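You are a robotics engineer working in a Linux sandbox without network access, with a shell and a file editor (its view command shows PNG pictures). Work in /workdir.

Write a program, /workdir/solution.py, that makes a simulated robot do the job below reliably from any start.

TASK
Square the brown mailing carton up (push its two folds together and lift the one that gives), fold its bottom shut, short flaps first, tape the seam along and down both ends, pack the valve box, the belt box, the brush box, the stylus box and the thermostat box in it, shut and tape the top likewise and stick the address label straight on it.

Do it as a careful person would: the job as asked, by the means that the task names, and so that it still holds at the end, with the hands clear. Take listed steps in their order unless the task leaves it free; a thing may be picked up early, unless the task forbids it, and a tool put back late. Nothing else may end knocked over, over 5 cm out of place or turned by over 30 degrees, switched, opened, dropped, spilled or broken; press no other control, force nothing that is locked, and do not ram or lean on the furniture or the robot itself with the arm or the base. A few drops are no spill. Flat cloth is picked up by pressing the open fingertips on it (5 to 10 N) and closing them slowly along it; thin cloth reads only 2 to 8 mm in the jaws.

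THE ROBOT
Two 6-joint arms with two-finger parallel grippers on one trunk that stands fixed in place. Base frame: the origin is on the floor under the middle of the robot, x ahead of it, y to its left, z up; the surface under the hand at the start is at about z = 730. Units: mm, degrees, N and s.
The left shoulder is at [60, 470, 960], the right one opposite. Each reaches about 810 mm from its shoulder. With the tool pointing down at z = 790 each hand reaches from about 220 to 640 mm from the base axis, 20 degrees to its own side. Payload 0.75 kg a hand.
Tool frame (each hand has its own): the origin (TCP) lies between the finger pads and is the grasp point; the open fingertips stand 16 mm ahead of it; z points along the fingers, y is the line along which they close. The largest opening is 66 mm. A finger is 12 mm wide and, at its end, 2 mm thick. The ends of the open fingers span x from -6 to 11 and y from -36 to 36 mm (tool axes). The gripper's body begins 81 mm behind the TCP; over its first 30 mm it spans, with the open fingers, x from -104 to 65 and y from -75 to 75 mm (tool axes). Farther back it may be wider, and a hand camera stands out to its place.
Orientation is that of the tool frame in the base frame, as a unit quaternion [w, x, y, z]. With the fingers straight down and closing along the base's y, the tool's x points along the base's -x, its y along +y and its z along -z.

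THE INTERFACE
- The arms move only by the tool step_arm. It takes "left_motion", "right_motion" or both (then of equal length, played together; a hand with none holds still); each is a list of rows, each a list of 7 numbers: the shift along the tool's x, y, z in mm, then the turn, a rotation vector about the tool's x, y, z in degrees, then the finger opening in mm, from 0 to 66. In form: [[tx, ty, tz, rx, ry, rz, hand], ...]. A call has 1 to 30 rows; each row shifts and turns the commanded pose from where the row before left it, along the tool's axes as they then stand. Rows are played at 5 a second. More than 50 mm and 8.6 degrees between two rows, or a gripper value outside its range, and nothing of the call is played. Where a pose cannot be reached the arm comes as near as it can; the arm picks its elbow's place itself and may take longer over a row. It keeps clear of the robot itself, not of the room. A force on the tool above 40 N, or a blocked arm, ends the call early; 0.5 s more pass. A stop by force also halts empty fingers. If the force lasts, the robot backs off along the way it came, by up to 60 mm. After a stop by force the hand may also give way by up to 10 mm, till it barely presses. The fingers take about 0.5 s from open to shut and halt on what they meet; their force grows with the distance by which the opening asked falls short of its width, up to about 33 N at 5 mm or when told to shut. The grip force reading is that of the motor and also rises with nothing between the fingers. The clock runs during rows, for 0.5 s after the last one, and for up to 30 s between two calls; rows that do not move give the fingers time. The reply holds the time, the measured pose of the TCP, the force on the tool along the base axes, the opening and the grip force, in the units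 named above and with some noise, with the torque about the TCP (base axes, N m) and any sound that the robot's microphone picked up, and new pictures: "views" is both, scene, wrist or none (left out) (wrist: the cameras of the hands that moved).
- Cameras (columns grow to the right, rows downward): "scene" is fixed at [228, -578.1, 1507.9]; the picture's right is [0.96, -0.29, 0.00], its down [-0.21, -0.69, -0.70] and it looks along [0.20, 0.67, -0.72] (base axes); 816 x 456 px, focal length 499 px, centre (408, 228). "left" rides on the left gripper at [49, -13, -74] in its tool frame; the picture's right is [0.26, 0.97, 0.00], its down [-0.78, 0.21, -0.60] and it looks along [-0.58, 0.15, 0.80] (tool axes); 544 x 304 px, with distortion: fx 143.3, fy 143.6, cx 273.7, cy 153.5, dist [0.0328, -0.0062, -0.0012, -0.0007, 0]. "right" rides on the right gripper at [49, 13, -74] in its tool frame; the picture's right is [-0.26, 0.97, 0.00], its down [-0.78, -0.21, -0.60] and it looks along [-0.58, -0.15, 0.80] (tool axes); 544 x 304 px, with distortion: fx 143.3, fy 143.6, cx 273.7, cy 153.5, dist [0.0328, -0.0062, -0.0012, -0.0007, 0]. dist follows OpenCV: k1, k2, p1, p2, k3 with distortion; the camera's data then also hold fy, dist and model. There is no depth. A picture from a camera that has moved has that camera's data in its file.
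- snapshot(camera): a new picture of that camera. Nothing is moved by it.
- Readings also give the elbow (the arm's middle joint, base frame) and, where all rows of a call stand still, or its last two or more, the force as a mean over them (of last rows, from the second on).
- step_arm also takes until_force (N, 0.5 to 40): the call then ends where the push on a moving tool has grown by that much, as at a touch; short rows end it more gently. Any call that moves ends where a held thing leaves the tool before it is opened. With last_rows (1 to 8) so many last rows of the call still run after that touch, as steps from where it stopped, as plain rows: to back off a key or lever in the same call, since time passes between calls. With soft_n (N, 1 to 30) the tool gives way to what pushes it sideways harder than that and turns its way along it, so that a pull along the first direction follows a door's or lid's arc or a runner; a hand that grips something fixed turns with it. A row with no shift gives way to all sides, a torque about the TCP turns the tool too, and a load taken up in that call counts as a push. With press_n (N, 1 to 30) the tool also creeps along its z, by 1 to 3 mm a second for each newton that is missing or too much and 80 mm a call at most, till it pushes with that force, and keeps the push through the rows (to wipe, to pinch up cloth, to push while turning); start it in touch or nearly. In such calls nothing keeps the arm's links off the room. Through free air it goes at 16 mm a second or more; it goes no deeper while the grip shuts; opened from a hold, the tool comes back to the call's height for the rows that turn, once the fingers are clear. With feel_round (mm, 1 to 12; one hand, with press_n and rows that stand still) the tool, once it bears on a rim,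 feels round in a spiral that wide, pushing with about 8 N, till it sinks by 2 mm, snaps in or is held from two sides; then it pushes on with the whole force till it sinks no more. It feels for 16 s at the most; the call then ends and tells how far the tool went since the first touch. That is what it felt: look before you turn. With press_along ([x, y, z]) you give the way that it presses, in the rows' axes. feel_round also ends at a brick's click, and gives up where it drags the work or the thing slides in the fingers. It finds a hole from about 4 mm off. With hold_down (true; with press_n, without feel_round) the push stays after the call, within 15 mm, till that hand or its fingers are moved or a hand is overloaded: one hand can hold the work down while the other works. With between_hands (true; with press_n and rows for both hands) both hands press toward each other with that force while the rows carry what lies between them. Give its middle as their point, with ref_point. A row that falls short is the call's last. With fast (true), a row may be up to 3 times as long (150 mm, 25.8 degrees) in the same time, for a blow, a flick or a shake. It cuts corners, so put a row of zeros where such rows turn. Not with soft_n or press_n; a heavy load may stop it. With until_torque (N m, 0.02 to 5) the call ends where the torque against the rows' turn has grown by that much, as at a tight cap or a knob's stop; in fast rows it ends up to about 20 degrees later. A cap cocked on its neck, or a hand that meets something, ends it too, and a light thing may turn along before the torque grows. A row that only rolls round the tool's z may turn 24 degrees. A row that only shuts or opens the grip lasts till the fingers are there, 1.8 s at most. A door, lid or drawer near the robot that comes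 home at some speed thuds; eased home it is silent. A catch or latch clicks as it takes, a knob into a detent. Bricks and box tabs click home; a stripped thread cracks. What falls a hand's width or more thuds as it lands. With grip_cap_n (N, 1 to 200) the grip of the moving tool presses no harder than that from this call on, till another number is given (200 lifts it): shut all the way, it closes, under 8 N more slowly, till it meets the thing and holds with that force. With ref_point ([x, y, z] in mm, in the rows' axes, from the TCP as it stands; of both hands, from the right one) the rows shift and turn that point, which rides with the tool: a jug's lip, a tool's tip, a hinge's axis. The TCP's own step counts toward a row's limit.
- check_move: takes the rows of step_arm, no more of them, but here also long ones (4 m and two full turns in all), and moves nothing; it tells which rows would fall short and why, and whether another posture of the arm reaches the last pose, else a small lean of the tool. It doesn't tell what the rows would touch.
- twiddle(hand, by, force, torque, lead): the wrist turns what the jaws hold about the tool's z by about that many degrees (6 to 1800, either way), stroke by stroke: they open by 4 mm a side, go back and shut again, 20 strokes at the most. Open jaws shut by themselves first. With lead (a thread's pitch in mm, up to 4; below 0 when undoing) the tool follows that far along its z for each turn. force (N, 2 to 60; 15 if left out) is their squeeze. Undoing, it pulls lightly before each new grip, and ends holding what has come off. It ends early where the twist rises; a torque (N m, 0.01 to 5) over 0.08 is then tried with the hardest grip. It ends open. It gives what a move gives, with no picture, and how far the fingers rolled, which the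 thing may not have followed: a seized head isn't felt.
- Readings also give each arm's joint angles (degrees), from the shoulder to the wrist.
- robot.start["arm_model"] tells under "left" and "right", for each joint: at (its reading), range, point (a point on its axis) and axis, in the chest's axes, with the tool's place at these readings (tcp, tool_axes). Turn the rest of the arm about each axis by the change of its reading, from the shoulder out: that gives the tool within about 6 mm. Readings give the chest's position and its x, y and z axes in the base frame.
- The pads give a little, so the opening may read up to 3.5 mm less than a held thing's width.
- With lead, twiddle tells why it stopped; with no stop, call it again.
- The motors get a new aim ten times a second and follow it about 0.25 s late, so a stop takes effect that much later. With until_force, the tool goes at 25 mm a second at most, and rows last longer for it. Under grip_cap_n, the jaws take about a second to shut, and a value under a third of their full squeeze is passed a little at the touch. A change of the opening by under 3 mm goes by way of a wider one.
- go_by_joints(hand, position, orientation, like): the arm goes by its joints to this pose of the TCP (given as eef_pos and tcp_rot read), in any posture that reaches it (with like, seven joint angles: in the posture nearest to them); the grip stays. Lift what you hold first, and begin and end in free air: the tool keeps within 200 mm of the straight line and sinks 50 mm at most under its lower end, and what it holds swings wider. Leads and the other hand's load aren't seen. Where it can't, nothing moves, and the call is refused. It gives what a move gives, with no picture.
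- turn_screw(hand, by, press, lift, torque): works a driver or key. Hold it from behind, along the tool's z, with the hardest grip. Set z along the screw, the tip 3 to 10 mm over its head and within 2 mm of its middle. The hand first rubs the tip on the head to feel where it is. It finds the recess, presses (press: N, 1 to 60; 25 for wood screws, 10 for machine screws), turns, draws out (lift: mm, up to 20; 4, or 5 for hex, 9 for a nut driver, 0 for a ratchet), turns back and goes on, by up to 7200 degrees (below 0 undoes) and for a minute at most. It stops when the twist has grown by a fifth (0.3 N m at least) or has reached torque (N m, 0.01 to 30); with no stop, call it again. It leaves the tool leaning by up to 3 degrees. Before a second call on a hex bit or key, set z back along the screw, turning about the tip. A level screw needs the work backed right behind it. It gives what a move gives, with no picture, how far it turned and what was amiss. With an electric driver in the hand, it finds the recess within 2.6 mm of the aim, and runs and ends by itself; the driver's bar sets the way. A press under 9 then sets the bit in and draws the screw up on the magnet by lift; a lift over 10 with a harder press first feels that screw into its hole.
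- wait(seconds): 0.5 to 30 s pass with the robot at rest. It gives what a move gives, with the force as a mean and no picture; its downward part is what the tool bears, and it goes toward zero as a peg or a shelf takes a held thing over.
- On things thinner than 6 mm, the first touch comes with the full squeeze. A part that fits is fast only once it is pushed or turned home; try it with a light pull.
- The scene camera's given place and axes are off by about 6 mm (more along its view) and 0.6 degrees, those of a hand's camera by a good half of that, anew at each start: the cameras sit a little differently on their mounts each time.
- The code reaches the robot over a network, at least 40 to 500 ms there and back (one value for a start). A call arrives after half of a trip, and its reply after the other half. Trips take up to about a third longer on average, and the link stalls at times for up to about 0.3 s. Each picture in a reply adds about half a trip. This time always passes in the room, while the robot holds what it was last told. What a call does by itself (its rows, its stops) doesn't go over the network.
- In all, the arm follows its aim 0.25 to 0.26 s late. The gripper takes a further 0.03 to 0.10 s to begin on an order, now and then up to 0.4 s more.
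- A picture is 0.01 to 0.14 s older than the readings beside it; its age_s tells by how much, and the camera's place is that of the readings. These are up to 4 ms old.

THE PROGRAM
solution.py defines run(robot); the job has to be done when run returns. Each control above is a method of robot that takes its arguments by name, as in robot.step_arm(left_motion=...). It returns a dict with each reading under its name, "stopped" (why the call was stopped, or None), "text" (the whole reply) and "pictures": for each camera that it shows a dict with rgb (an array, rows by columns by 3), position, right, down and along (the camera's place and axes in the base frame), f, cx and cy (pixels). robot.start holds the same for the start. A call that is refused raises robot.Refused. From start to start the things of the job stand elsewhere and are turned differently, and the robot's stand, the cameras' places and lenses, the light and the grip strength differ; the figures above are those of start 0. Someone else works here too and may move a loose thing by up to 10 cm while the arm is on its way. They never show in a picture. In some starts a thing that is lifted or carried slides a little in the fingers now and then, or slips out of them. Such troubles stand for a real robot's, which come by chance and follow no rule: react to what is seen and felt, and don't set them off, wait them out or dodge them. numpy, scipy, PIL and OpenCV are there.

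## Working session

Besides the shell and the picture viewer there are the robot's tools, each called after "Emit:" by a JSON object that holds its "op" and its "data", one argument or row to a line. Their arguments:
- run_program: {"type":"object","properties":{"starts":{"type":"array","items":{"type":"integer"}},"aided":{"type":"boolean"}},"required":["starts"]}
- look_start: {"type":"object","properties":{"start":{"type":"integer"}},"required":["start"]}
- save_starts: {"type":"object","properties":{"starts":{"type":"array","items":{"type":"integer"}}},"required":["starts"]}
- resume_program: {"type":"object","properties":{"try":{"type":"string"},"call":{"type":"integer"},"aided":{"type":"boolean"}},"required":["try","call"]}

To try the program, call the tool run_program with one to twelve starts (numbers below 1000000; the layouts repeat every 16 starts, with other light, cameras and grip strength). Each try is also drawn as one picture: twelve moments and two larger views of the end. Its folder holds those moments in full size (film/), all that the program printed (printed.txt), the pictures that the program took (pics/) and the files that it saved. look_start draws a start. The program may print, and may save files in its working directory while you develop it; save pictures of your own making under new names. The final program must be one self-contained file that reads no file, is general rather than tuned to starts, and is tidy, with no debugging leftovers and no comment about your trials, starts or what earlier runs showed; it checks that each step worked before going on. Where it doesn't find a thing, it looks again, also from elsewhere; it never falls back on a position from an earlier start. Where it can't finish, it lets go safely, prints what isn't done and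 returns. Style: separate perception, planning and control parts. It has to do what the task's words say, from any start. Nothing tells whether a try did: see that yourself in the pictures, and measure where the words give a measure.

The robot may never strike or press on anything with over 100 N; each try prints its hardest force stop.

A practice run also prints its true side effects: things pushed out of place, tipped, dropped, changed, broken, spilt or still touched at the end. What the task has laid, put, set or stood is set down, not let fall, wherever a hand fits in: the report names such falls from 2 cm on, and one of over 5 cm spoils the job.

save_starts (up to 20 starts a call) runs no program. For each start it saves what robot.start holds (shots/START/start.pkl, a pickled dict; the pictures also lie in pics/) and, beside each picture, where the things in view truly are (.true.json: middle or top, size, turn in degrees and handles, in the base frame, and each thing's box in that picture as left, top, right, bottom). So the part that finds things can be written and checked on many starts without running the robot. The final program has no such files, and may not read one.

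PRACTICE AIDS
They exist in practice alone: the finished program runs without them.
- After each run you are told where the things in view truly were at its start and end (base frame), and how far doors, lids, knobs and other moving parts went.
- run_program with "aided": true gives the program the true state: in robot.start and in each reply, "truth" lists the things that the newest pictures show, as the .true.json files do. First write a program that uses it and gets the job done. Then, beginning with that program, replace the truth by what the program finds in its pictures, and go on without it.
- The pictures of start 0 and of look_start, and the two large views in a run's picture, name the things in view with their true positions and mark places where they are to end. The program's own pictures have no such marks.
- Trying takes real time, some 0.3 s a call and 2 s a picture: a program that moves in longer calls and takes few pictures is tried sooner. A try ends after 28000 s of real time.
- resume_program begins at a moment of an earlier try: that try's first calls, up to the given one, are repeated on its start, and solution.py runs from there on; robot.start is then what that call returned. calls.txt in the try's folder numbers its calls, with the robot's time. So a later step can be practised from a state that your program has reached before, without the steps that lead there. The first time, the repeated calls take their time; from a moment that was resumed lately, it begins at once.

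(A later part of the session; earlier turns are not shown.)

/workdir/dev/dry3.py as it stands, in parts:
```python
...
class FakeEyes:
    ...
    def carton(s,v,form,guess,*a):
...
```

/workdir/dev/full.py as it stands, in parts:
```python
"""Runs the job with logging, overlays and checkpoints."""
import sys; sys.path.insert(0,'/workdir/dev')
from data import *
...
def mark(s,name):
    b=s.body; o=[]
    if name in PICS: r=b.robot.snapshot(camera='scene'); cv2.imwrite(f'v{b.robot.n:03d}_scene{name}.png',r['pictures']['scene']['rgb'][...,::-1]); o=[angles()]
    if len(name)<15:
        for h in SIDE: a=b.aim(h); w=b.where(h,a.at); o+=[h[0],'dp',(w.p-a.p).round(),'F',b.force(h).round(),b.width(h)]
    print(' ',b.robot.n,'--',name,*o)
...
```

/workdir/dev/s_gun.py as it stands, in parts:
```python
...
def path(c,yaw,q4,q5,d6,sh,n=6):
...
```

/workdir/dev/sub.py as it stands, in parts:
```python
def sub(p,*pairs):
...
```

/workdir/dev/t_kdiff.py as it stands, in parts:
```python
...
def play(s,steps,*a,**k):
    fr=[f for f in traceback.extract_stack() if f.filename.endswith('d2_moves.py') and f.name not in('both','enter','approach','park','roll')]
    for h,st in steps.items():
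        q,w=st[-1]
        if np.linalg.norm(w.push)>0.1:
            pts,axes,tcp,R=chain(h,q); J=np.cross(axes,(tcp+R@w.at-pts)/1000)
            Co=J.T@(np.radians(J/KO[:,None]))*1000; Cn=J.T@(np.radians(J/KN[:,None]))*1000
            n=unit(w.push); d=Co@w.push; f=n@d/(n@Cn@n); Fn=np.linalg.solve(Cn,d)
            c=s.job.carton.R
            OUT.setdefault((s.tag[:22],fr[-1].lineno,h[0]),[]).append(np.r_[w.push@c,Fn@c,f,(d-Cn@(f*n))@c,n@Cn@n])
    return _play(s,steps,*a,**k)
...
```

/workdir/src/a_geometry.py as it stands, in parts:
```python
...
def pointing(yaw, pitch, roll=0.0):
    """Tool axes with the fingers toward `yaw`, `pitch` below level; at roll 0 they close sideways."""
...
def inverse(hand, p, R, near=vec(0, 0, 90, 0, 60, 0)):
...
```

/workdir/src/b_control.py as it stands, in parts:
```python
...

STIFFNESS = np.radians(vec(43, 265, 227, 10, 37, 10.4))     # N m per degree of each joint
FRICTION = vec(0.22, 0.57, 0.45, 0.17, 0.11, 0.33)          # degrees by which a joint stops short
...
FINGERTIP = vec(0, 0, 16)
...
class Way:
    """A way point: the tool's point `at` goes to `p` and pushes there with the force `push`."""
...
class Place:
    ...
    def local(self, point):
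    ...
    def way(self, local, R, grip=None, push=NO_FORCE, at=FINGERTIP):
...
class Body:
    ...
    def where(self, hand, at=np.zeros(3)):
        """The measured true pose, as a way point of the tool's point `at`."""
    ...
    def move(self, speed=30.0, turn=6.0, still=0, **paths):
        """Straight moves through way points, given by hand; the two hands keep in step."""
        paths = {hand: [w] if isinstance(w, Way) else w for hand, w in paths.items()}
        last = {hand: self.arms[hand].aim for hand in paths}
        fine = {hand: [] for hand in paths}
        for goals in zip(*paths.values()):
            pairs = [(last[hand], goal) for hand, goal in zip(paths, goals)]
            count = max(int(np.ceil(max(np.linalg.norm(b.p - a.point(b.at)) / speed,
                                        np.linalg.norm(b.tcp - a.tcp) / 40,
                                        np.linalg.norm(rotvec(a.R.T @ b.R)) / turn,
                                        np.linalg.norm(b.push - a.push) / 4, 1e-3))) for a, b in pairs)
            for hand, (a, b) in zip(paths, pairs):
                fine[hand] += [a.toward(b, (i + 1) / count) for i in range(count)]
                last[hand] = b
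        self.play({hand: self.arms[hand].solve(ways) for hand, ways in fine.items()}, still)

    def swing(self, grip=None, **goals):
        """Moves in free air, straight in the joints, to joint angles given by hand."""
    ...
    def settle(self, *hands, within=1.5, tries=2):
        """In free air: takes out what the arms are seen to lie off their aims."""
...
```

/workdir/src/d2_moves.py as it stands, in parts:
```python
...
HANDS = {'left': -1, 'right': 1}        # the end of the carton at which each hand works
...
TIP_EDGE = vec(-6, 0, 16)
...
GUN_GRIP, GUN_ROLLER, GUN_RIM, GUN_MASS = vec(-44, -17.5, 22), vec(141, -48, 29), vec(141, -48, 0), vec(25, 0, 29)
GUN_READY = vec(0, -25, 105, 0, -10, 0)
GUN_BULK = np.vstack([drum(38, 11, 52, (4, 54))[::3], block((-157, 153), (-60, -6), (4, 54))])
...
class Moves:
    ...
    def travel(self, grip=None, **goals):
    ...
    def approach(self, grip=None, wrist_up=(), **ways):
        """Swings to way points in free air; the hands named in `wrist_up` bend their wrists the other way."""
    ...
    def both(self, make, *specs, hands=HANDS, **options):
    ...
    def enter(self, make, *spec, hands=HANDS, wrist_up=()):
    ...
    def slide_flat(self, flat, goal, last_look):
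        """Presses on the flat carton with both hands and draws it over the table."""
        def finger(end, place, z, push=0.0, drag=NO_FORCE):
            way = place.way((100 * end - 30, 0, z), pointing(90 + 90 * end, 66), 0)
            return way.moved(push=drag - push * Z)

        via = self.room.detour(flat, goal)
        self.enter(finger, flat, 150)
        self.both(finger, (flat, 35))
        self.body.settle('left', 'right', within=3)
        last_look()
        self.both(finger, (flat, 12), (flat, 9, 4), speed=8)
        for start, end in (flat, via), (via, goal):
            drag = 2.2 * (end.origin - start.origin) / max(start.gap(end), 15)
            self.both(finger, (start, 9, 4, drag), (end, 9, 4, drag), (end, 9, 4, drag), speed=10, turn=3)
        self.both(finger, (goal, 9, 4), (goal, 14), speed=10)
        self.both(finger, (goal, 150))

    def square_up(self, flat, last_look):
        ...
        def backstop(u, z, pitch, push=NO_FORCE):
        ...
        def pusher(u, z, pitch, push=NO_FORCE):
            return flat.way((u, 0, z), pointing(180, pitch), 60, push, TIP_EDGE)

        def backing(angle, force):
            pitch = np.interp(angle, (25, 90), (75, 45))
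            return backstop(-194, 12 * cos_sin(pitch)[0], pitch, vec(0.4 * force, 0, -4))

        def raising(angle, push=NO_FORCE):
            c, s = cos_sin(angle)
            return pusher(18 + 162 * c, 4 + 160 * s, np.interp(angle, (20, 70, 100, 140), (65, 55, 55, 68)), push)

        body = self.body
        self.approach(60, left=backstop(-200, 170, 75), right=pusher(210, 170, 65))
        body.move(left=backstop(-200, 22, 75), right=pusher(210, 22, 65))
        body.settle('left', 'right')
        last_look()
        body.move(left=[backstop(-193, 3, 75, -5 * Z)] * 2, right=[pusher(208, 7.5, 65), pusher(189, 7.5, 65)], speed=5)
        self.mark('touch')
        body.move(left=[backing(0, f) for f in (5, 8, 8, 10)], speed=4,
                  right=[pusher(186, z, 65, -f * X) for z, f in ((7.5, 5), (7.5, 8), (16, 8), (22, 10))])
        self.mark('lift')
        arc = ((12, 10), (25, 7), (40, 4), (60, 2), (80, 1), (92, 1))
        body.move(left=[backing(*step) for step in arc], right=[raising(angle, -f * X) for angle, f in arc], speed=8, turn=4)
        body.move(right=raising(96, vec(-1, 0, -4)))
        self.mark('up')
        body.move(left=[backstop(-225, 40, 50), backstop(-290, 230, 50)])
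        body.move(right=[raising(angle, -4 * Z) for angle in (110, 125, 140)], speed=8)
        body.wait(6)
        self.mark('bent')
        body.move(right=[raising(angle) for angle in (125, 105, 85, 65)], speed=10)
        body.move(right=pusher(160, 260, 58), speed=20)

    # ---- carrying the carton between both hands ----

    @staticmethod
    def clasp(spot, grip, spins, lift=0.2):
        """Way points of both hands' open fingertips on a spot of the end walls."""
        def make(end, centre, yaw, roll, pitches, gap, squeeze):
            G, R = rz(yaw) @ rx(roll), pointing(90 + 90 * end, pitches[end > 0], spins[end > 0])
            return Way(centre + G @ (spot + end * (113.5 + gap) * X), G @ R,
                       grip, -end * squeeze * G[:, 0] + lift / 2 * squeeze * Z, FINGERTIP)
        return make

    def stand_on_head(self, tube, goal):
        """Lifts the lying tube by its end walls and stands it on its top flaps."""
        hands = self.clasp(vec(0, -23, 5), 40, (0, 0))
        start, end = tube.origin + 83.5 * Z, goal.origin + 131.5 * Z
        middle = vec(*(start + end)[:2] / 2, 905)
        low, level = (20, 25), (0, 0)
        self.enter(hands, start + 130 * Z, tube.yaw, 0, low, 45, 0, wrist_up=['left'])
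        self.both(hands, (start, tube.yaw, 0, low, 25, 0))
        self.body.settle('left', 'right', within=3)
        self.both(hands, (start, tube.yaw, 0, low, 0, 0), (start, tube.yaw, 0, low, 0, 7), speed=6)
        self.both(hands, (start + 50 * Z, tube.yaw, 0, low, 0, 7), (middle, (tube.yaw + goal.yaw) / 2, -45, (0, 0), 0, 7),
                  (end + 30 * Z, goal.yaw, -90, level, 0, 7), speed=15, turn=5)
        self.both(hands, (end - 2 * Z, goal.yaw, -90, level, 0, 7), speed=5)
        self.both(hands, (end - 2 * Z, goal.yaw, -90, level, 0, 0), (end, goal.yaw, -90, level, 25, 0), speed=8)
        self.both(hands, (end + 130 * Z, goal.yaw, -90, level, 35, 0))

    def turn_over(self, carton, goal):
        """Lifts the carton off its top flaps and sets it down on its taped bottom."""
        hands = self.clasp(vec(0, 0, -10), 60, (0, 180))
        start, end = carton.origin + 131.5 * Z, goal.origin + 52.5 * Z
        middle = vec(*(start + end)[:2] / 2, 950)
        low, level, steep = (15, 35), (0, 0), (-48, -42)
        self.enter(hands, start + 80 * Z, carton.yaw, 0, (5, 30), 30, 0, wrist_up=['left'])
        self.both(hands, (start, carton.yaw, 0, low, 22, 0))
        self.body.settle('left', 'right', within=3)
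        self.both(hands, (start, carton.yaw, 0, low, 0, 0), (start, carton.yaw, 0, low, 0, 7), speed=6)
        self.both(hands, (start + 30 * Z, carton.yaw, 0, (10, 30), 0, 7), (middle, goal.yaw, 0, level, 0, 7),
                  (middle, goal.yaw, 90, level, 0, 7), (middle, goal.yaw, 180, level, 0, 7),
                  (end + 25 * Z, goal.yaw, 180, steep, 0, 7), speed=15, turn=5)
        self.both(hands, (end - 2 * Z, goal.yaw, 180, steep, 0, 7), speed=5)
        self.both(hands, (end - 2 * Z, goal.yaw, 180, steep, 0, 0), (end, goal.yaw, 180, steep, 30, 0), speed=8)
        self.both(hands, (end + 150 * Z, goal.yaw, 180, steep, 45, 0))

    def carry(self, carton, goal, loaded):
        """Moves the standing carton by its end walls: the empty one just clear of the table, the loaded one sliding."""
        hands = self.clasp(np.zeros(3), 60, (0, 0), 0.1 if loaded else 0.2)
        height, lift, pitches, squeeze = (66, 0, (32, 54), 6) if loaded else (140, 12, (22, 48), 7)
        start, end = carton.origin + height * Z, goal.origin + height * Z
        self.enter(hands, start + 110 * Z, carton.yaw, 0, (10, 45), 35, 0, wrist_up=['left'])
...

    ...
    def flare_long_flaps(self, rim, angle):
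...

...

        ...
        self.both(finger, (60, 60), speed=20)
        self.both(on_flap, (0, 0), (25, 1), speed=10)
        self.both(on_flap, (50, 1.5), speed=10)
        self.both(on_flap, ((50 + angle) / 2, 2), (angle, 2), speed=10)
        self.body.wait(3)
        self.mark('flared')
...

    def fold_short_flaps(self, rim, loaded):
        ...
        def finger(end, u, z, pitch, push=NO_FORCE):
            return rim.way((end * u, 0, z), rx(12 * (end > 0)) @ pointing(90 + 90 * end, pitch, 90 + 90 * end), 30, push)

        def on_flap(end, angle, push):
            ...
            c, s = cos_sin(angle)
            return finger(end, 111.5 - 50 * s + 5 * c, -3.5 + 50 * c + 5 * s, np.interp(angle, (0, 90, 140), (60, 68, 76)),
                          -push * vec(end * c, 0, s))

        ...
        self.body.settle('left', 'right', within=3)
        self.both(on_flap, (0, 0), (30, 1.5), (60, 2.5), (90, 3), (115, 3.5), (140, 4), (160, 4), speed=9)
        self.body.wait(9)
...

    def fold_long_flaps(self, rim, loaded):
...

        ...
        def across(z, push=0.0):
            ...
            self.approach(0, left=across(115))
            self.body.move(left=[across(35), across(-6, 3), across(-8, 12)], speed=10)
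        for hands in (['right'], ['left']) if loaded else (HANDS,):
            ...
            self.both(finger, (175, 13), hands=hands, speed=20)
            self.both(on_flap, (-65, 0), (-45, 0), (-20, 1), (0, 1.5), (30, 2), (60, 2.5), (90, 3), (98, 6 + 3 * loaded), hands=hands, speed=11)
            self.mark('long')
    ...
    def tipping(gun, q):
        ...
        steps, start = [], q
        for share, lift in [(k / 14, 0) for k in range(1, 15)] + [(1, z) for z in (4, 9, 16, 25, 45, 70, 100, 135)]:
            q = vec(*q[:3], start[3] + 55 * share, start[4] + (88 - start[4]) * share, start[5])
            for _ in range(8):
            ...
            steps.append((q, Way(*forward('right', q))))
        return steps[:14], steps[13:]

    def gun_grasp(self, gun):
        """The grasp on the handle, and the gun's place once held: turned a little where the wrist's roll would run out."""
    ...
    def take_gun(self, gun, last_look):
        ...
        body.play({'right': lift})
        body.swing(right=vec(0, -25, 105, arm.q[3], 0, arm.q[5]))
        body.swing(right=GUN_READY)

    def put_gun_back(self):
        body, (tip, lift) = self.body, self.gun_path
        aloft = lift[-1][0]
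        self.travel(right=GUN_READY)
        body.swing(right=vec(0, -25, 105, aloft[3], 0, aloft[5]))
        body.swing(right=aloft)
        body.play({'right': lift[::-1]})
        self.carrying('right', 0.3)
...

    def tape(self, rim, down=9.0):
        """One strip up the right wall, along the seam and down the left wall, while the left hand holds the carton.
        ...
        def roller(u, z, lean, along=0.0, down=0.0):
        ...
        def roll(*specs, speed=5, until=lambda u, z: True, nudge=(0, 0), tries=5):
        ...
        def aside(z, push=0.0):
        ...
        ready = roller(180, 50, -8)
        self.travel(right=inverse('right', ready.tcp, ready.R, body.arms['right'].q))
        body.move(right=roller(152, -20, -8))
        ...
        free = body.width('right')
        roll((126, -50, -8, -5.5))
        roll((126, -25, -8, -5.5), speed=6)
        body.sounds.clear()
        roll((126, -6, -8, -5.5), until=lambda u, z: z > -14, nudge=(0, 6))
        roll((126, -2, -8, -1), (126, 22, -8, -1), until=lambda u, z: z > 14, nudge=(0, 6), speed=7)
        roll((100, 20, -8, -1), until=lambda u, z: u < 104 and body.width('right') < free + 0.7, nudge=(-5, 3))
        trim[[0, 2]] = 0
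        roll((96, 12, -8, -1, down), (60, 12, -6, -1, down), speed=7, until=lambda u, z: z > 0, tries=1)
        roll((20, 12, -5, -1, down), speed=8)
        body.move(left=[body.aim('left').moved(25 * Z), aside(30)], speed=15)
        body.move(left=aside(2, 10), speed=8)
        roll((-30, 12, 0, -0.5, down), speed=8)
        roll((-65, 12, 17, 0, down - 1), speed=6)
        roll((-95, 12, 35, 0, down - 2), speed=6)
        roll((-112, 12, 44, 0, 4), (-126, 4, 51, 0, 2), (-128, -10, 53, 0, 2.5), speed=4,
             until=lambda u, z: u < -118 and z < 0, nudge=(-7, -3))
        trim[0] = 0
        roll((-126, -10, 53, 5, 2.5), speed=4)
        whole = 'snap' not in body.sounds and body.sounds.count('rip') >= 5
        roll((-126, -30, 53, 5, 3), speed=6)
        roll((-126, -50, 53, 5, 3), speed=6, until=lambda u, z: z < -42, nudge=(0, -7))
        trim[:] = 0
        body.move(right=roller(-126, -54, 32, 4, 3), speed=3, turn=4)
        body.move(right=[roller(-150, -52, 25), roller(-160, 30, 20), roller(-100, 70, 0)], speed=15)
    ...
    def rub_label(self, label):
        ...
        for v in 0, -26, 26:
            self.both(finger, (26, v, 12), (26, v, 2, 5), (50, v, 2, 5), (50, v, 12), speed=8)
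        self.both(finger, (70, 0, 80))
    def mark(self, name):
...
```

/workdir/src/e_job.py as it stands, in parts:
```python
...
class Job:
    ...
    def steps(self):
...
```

```bash
cd /workdir/runs; ls | tail -30 | tr '\n' ' '; ls 062_start4 | grep -v '^o\|^v\|^ck'; grep -h "Trouble with\|TROUBLE" */dev.txt */printed.txt 2>/dev/null | cut -c1-170 | sed 's/[0-9.]\+/N/g' | sort | uniq -c | sort -rn | head -30; grep -l "left the\|no longer\|slip" */calls.txt */printed.txt */dev.txt 2>/dev/null | head
```

```text
056_start7 057_start10 057_start11 057_start12 057_start13 057_start14 057_start15 057_start8 057_start9 058_start3 058_start7 059_start12 059_start3 060_start19 060_start28 061_start0 061_start12 061_start2 061_start5 061_start7 061_start9 062_start1 062_start11 062_start12 062_start15 062_start2 062_start4 062_start7 062_start9 063_start0 calls.txt
dev.txt
film
film.png
log.pkl
pics
printed.txt
solution.py
      6 TROUBLE stopped in row N (right hand): the force on the tool passed its limit at N N (the readings are from after the stop); the commanded pose is now the measured one
      4 Trouble with "tape the bottom": the tape gun does not get round the corner
      3 Trouble with "fold the long bottom flaps": the right hand cannot reach [ N   N N]
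      2 Trouble with "turn the carton over": the right hand cannot reach [N -N N]
      2 Trouble with "square the carton up": stopped in row N (right hand): the force on the tool passed its limit at N N (the readings are from after the stop); the commanded p
      2 Trouble with "fold the short bottom flaps": the carton does not come to its place
      2 TROUBLE stopped in row N (right hand): the arm was blocked (hand on something outside); the commanded pose is now the measured one
      1 Trouble with "tape the top": the tape gun does not get round the corner
      1 Trouble with "tape the bottom": stopped in row N (right hand): the arm was blocked; the commanded pose is now the measured one
      1 Trouble with "stand it on its top flaps": the carton is not to be seen as it should be
      1 Trouble with "pack the thermostat box": it has been moved
      1 Trouble with "fold the bottom shut": the left hand cannot reach [ N   N N]
      1 Trouble with "fold the bottom shut": stopped in row N (right hand): the force on the tool passed its limit at N N (the readings are from after the stop); the commanded 
      1 TROUBLE the right hand cannot reach [N -N N]
      1 TROUBLE the left hand cannot reach [N N N]
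      1 TROUBLE stopped in row N (left hand): the force on the tool passed its limit at N N (the readings are from after the stop); the commanded pose is now the measured one
      1 TROUBLE stopped in row N (left hand): the arm was blocked (hand on something outside); the commanded pose is now the measured one
```

```bash
cd /workdir/runs; cat 061_start0/dev.txt | cut -c1-190 | awk '/STEP 6/,/STEP 8/'; cat ../dev/sub.py ../last.sh; df -h /workdir | tail -1; du -sh /workdir/runs
```

```text
STEP 6 tape the bottom call 131 t=272
  144 carton (386,-41,-55.6) 1 55 51 0.87 253 guess (385,-38,-56.2) true (388,-38,-55.0) 2 95 89 53 52
  148 -- held bB=90 fB=90 lB=95 rB=90 lT=0 bW=92 lW=88 rW=88 l dp [1. 2. 0.] F [ 3. -6. 15.] 65.2 r dp [-0. -2. -2.] F [2. 3. 4.] 0.0
  151 see GUN (438,-429,-13.7) 0.83 76 guess (441,-430,-13.7) true (439,-430,-14.0)
  156 see GUN (438,-429,-13.9) 0.88 75 guess (438,-429,-13.7) true (439,-430,-14.0)
  168 -- (126, -50, -8, -5.5) 102 0 -46 [0. 0. 0.] 23.7 rip [ 4.1 -5.  -5.4]
  169 -- (126, -25, -8, -5.5) 100 -2 -24 [ 0. -0.  0.] 23.7 rip [  2.8  -4.7 -11.8]
  170 -- (126, -6, -8, -5.5) 100 -0 -5 [0.  1.1 0. ] 23.7 rip [  3.5  -4.8 -10.6]
  171 -- (126, 22, -8, -1) 115 3 21 [0.  1.1 0. ] 21.6 None [  1.5  -0.5 -10.4]
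  172 -- (100, 20, -8, -1) 90 1 22 [ 0.  -0.7  0. ] 21.6 None [ 7.3  4.6 -4.1]
  173 -- (60, 12, -6, -1, 9.0) 60 -1 15 [ 0. -1.  0.] 21.6 rip, rip [-1.5 -4.9  6.9]
  174 -- (20, 12, -5, -1, 9.0) 19 -2 15 [ 0.  -0.5  0. ] 21.6 rip, rip [-0.8 -4.3  7.1]
  177 -- (-30, 12, 0, -0.5, 9.0) -30 -2 16 [0.  0.6 0. ] 21.6 rip [ 0.  -5.9  7. ]
  178 -- (-65, 12, 17, 0, 8.0) -65 -1 17 [0.  1.9 0. ] 21.6 rip [-1.  -6.9  6. ]
  179 -- (-95, 12, 35, 0, 7.0) -98 -1 14 [0.  2.3 0. ] 22.0 rip [ 0.  -7.7  5.4]
  180 -- (-128, -10, 53, 0, 2.5) -132 -0 -7 [0.  3.1 0. ] 21.7 rip [  0.2 -14.   -3.4]
  181 -- (-126, -10, 53, 5, 2.5) -114 5 -0 [0.  3.1 0. ] 23.3 rip [-1.9 11.9 -4.7]
  182 -- (-126, -32, 53, 5, 3) -112 2 -24 [ 0.  -0.2  0. ] 23.1 rip [-3.3  6.1 -1.2]
  183 -- (-126, -52, 53, 5, 3) -111 -0 -45 [ 0.  -1.6  0. ] 23.5 None [-2.4  6.5 -0.8]
  184 -- (-126, -52, 53, 5, 3) -110 -0 -52 [ 0.  -1.4 -7. ] 23.5 None [-3.3  4.9 -0.2]
  185 -- (-126, -60, 32, 4, 3) -125 -3 -54 [ 0.  -1.2 -7. ] 23.5 None [-4.4 16.2 -2.5]
  186 -- (-126, -62, 22, 3, 3) -134 -1 -51 [ 0.   0.3 -7. ] 23.5 None [-4.1 14.2  2. ]
tape whole True
  200 carton (390,-37,-54.1) 2 180 90 0.87 262 guess (386,-41,-55.6) true (388,-36,-54.0) 2 94 90 90 90
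STEP 7 turn the carton over call 204 t=414
  220 carton (368,54,-85.1) -2 0 0 0.94 212 guess (360,55,-82.2) true (368,55,-85.0) -2 -0 -0 1 -0
STEP 8 spread the long top flaps call 220 t=454
def sub(p,*pairs):
    p='/workdir/src/'+p if '/' not in p else p; s=open(p).read()
    for a,b in pairs:
        assert s.count(a)==1,(p,a,s.count(a)); s=s.replace(a,b)
    open(p,'w').write(s)
#!/bin/bash
# last.sh cols scale [glob]: montage of the newest run's own pictures
rm -f /workdir/viz/m.png; d=$(ls -d /workdir/runs/* | tail -1); python3 /workdir/mont.py $1 $2 $d/${3:-v*.png} 2>/dev/null; echo $d
/dev/vda        252G  3.9G   78G   5% /
2.4G	/workdir/runs
```

```bash
cd /workdir; cp -r src src_v1; cd dev; cat > /tmp/e1.py <<'E'
import sys; sys.path.insert(0,'/workdir/dev')
from sub import sub
sub('b_control.py',("vec(43, 265, 227, 10, 37, 10.4))     #","vec(80, 265, 227, 38, 66, 10.4))     #"),
 ("np.linalg.norm(b.push - a.push) / 4,","np.linalg.norm(b.push - a.push) / 6,"))
sub('d2_moves.py',
 ("GUN_READY = vec(0, -25, 105, 0, -10, 0)","GUN_READY = vec(0, -15, 113, 0, -18, 0)"),
 ("drag = 2.2 * (end","drag = 3.5 * (end"),
 ("(flat, 9, 4), speed=8)","(flat, 9, 4.5), speed=8)"),
 ("(start, 9, 4, drag), (end, 9, 4, drag), (end, 9, 4, drag)","(start, 9, 4.5, drag), (end, 9, 4.5, drag), (end, 9, 4.5, drag)"),
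 ("(goal, 9, 4), (goal, 14)","(goal, 9, 4.5), (goal, 14)"),
 # square_up
 ("return flat.way((u, 0, z), pointing(180, pitch), 60, push, TIP_EDGE)","return flat.way((u, 0, z + rise), pointing(180, pitch), 60, push, TIP_EDGE)"),
 ("vec(0.4 * force, 0, -4))","vec(0.36 * force, 0, -5))"),
 ("        body = self.body\n        self.approach(60, left=backstop","        body, rise = self.body, 0.0\n        self.approach(60, left=backstop"),
 ("""        body.move(left=[backstop(-193, 3, 75, -5 * Z)] * 2, right=[pusher(208, 7.5, 65), pusher(189, 7.5, 65)], speed=5)
""","""        body.move(left=backstop(-193, 3, 75, -5 * Z), right=pusher(210, 7, 65, -4 * Z), speed=5)
        rise = np.clip(flat.local(body.where('right', TIP_EDGE).p)[2] - 6, -4, 7)      # the table's height, as felt
        self.mark(f'felt {rise:.1f}')
        body.move(right=pusher(208, 8, 65))
        body.settle('right')
        body.move(right=pusher(189, 7.5, 65), speed=5)
"""),
 ("for f in (5, 8, 8, 10)], speed=4,","for f in (10, 16, 16, 20)], speed=4,"),
 ("((7.5, 5), (7.5, 8), (16, 8), (22, 10))])","((7.5, 10), (7.5, 16), (16, 16), (22, 20))])"),
 ("arc = ((12, 10), (25, 7), (40, 4), (60, 2), (80, 1), (92, 1))","arc = ((12, 20), (25, 14), (40, 8), (60, 4), (80, 2), (92, 2))"),
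 ("raising(96, vec(-1, 0, -4))","raising(96, vec(-1, 0, -4.5))"),
 # clasp
 ('''    def clasp(spot, grip, spins, lift=0.2):
        """Way points of both hands' open fingertips on a spot of the end walls."""
        def make(end, centre, yaw, roll, pitches, gap, squeeze):
            G, R = rz(yaw) @ rx(roll), pointing(90 + 90 * end, pitches[end > 0], spins[end > 0])
            return Way(centre + G @ (spot + end * (113.5 + gap) * X), G @ R,
                       grip, -end * squeeze * G[:, 0] + lift / 2 * squeeze * Z, FINGERTIP)
        return make
''','''    def clasp(spot, spins):
        """Way points of both hands' open fingertips on a spot of the end walls."""
        def make(end, centre, yaw, roll, tilts, gap, squeeze):
            G, R = rz(yaw) @ rx(roll), pointing(90 + 90 * end, 0, spins[end > 0]) @ ry(tilts[end > 0])
            return Way(centre + G @ (spot + end * (113.5 + gap) * X), G @ R, 60, squeeze * (0.06 * Z - end * G[:, 0]), FINGERTIP)
        return make
'''),
 ('''        hands = self.clasp(vec(0, -23, 5), 40, (0, 0))
''','''        hands = self.clasp(vec(0, -12, 10), (45, -45))
'''),
 ('''        low, level = (20, 25), (0, 0)
        self.enter(hands, start + 130 * Z, tube.yaw, 0, low, 45, 0, wrist_up=['left'])
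        self.both(hands, (start, tube.yaw, 0, low, 25, 0))
        self.body.settle('left', 'right', within=3)
        self.both(hands, (start, tube.yaw, 0, low, 0, 0), (start, tube.yaw, 0, low, 0, 7), speed=6)
        self.both(hands, (start + 50 * Z, tube.yaw, 0, low, 0, 7), (middle, (tube.yaw + goal.yaw) / 2, -45, (0, 0), 0, 7),
                  (end + 30 * Z, goal.yaw, -90, level, 0, 7), speed=15, turn=5)
        self.both(hands, (end - 2 * Z, goal.yaw, -90, level, 0, 7), speed=5)
        self.both(hands, (end - 2 * Z, goal.yaw, -90, level, 0, 0), (end, goal.yaw, -90, level, 25, 0), speed=8)
        self.both(hands, (end + 130 * Z, goal.yaw, -90, level, 35, 0))
''','''        tilts, squeeze = (25, 25), 8
        self.enter(hands, start + 130 * Z, tube.yaw, 0, tilts, 45, 0, wrist_up=HANDS)
        self.both(hands, (start, tube.yaw, 0, tilts, 25, 0))
        self.body.settle('left', 'right', within=3)
        self.both(hands, (start, tube.yaw, 0, tilts, 0, 0), (start, tube.yaw, 0, tilts, 0, squeeze), speed=6)
        self.mark('clasp')
        self.both(hands, (start + 50 * Z, tube.yaw, 0, tilts, 0, squeeze), (middle, (tube.yaw + goal.yaw) / 2, -45, tilts, 0, squeeze),
                  (end + 30 * Z, goal.yaw, -90, tilts, 0, squeeze), speed=15, turn=5)
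        self.mark('rolled')
        self.both(hands, (end - 2 * Z, goal.yaw, -90, tilts, 0, squeeze), speed=5)
        self.both(hands, (end - 2 * Z, goal.yaw, -90, tilts, 0, 0), (end, goal.yaw, -90, tilts, 25, 0), speed=8)
        self.both(hands, (end + 130 * Z, goal.yaw, -90, tilts, 35, 0))
'''),
 ('''        hands = self.clasp(vec(0, 0, -10), 60, (0, 180))
''','''        hands = self.clasp(vec(0, 0, -10), (0, 180))
'''),
 ('''        low, level, steep = (15, 35), (0, 0), (-48, -42)
        self.enter(hands, start + 80 * Z, carton.yaw, 0, (5, 30), 30, 0, wrist_up=['left'])
''','''        low, level, steep, squeeze = (15, -35), (0, 0), (-48, 42), 12
        self.enter(hands, start + 80 * Z, carton.yaw, 0, (5, -30), 30, 0, wrist_up=['left'])
'''),
 ('''(start, carton.yaw, 0, low, 0, 7), speed=6)
        self.both(hands, (start + 30 * Z, carton.yaw, 0, (10, 30), 0, 7), (middle, goal.yaw, 0, level, 0, 7),
                  (middle, goal.yaw, 90, level, 0, 7), (middle, goal.yaw, 180, level, 0, 7),
                  (end + 25 * Z, goal.yaw, 180, steep, 0, 7), speed=15, turn=5)
        self.both(hands, (end - 2 * Z, goal.yaw, 180, steep, 0, 7), speed=5)
''','''(start, carton.yaw, 0, low, 0, squeeze), speed=6)
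        self.both(hands, (start + 30 * Z, carton.yaw, 0, (10, -30), 0, squeeze),
                  *((middle, goal.yaw, roll, level, 0, squeeze) for roll in (0, 90, 180)),
                  (end + 25 * Z, goal.yaw, 180, steep, 0, squeeze), speed=15, turn=5)
        self.both(hands, (end - 2 * Z, goal.yaw, 180, steep, 0, squeeze), speed=5)
'''),
 ("self.clasp(np.zeros(3), 60, (0, 0), 0.1 if loaded else 0.2)","self.clasp(np.zeros(3), (0, 0))"),
 ("(66, 0, (32, 54), 6) if loaded else (140, 12, (22, 48), 7)","(66, 0, (32, 54), 10) if loaded else (140, 12, (22, 48), 11)"),
 # flaps
 ("self.both(on_flap, (0, 0), (25, 1), speed=10)\n        self.both(on_flap, (50, 1.5), speed=10)\n        self.both(on_flap, ((50 + angle) / 2, 2), (angle, 2), speed=10)",
  "self.both(on_flap, (0, 0), (25, 2), (50, 2.5), ((50 + angle) / 2, 2.7), (angle, 2.7), speed=10)"),
 ("pitch, 90 + 90 * end), 30, push)","pitch, 90 + 90 * end), 8, push)"),
 ("np.interp(angle, (0, 90, 140), (60, 68, 76)),","np.interp(angle, (0, 90, 150), (60, 68, 86 if end > 0 else 78)),"),
 ("(0, 0), (30, 1.5), (60, 2.5), (90, 3), (115, 3.5), (140, 4), (160, 4), speed=9)","(0, 0), (30, 2.5), (60, 4), (90, 4.5), (115, 5), (140, 6), (160, 6.5), speed=9)"),
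 ("across(-6, 3), across(-8, 12)]","across(-6, 4), across(-8, 15)]"),
 ("(-20, 1), (0, 1.5), (30, 2), (60, 2.5), (90, 3), (98, 6 + 3 * loaded)","(-20, 1.5), (0, 2.5), (30, 3), (60, 3.5), (90, 4), (98, 7 + 3.5 * loaded)"),
 # gun
 ("[(k / 14, 0) for k in range(1, 15)]","[(k / 18, 0) for k in range(1, 19)]"),
 ("start[3] + 55 * share,","start[3] + (84 - start[3]) * share,"),
 ("return steps[:14], steps[13:]","return steps[:18], steps[17:]"),
 ("""        body.swing(right=vec(0, -25, 105, arm.q[3], 0, arm.q[5]))
        body.swing(right=GUN_READY)
""","""        for q in self.gun_swing(arm.q)[1:]:
            body.swing(right=q)
            self.mark('gun')
"""),
 ("""        aloft = lift[-1][0]
        self.travel(right=GUN_READY)
        body.swing(right=vec(0, -25, 105, aloft[3], 0, aloft[5]))
        body.swing(right=aloft)
""","""        for q in self.gun_swing(lift[-1][0])[::-1]:
            body.swing(right=q)
            self.mark('gun')
"""),
 ("    def gun_grasp(self, gun):",'''    @staticmethod
    def gun_swing(aloft):
        """The postures by way of which the lifted gun goes to work. They keep the hand level, so the gun does not pivot in the jaws."""
        return [aloft, vec(aloft[0], -15, 108, 90, 70, aloft[5]), vec(0, -15, 108, 90, -18, aloft[5]), GUN_READY]

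    def gun_grasp(self, gun):'''),
 ("def tape(self, rim, down=9.0):","def tape(self, rim):"),
 ("self.travel(right=inverse('right', ready.tcp, ready.R, body.arms['right'].q))","body.swing(right=inverse('right', ready.tcp, ready.R, body.arms['right'].q))"),
 ("roll((126, -50, -8, -5.5))","roll((126, -51, -8, -8))"),
 ("roll((126, -25, -8, -5.5), speed=6)","roll((126, -26, -8, -8), speed=6)"),
 ("roll((126, -6, -8, -5.5), until","roll((126, -7, -8, -8), until"),
 ("roll((126, -2, -8, -1), (126, 22, -8, -1),","roll((126, -2, -8, -1.5), (126, 22, -8, -1.5),"),
 ("roll((100, 20, -8, -1),","roll((100, 20, -8, -1.5),"),
 ("roll((96, 12, -8, -1, down), (60, 12, -6, -1, down),","roll((94, 12, -8, -1.5, 10), (56, 12, -6, -1.5, 10),"),
 ("roll((20, 12, -5, -1, down), speed=8)","roll((15, 12, -5, -1.5, 10), speed=8)"),
 ("aside(2, 10), speed=8)","aside(2, 14), speed=8)"),
 ("roll((-30, 12, 0, -0.5, down), speed=8)","roll((-35, 12, 0, -1, 10), speed=8)"),
 ("roll((-65, 12, 17, 0, down - 1), speed=6)","roll((-68, 12, 17, 0, 11), speed=6)"),
 ("roll((-95, 12, 35, 0, down - 2), speed=6)","roll((-94, 12, 35, 0, 11), speed=6)"),
 ("roll((-112, 12, 44, 0, 4), (-126, 4, 51, 0, 2), (-128, -10, 53, 0, 2.5),","roll((-110, 12, 44, 0, 6.5), (-124, 4, 51, 0, 3.3), (-126, -10, 53, 0, 4),"),
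 ("roll((-126, -10, 53, 5, 2.5), speed=4)","roll((-128, -14, 53, 8, 4), speed=4)"),
 ("roll((-126, -30, 53, 5, 3), speed=6)","roll((-129, -34, 53, 8.5, 5), speed=6)"),
 ("roll((-126, -50, 53, 5, 3), speed=6,","roll((-129, -53, 53, 8.5, 5), speed=6,"),
 ("roller(-126, -54, 32, 4, 3)","roller(-127, -56, 32, 6.4, 4.8)"),
 ("(26, v, 2, 5), (50, v, 2, 5)","(26, v, 2, 5.5), (50, v, 2, 5.5)"),
)
sub('/workdir/dev/full.py',("    if len(name)<15:","    if name=='gun':\n        if s.body.arms['right'].q[3]==0: b.robot.snapshot(camera='right')\n        return\n    if len(name)<15:"))
E
python3 /tmp/e1.py; NOISE=1 python3 dry3.py 2>&1 | cut -c1-220
```

```text
time 901.699999999999
square_carton_ square_up r:handle 1=7 4=7 7=7 10=7
square_carton_ square_up r:gun 2=4
fold_long_top_ fold_long_flaps r:slab 2=9 4=7 12=6 15=9
tape_top carry l:slab 4=12 14=11
stick_label_on carry l:slab 4=2 9=10 12=11 14=9
square_carton_ square_up l:board 15=7
square_carton_ square_up l:box 15=7
```

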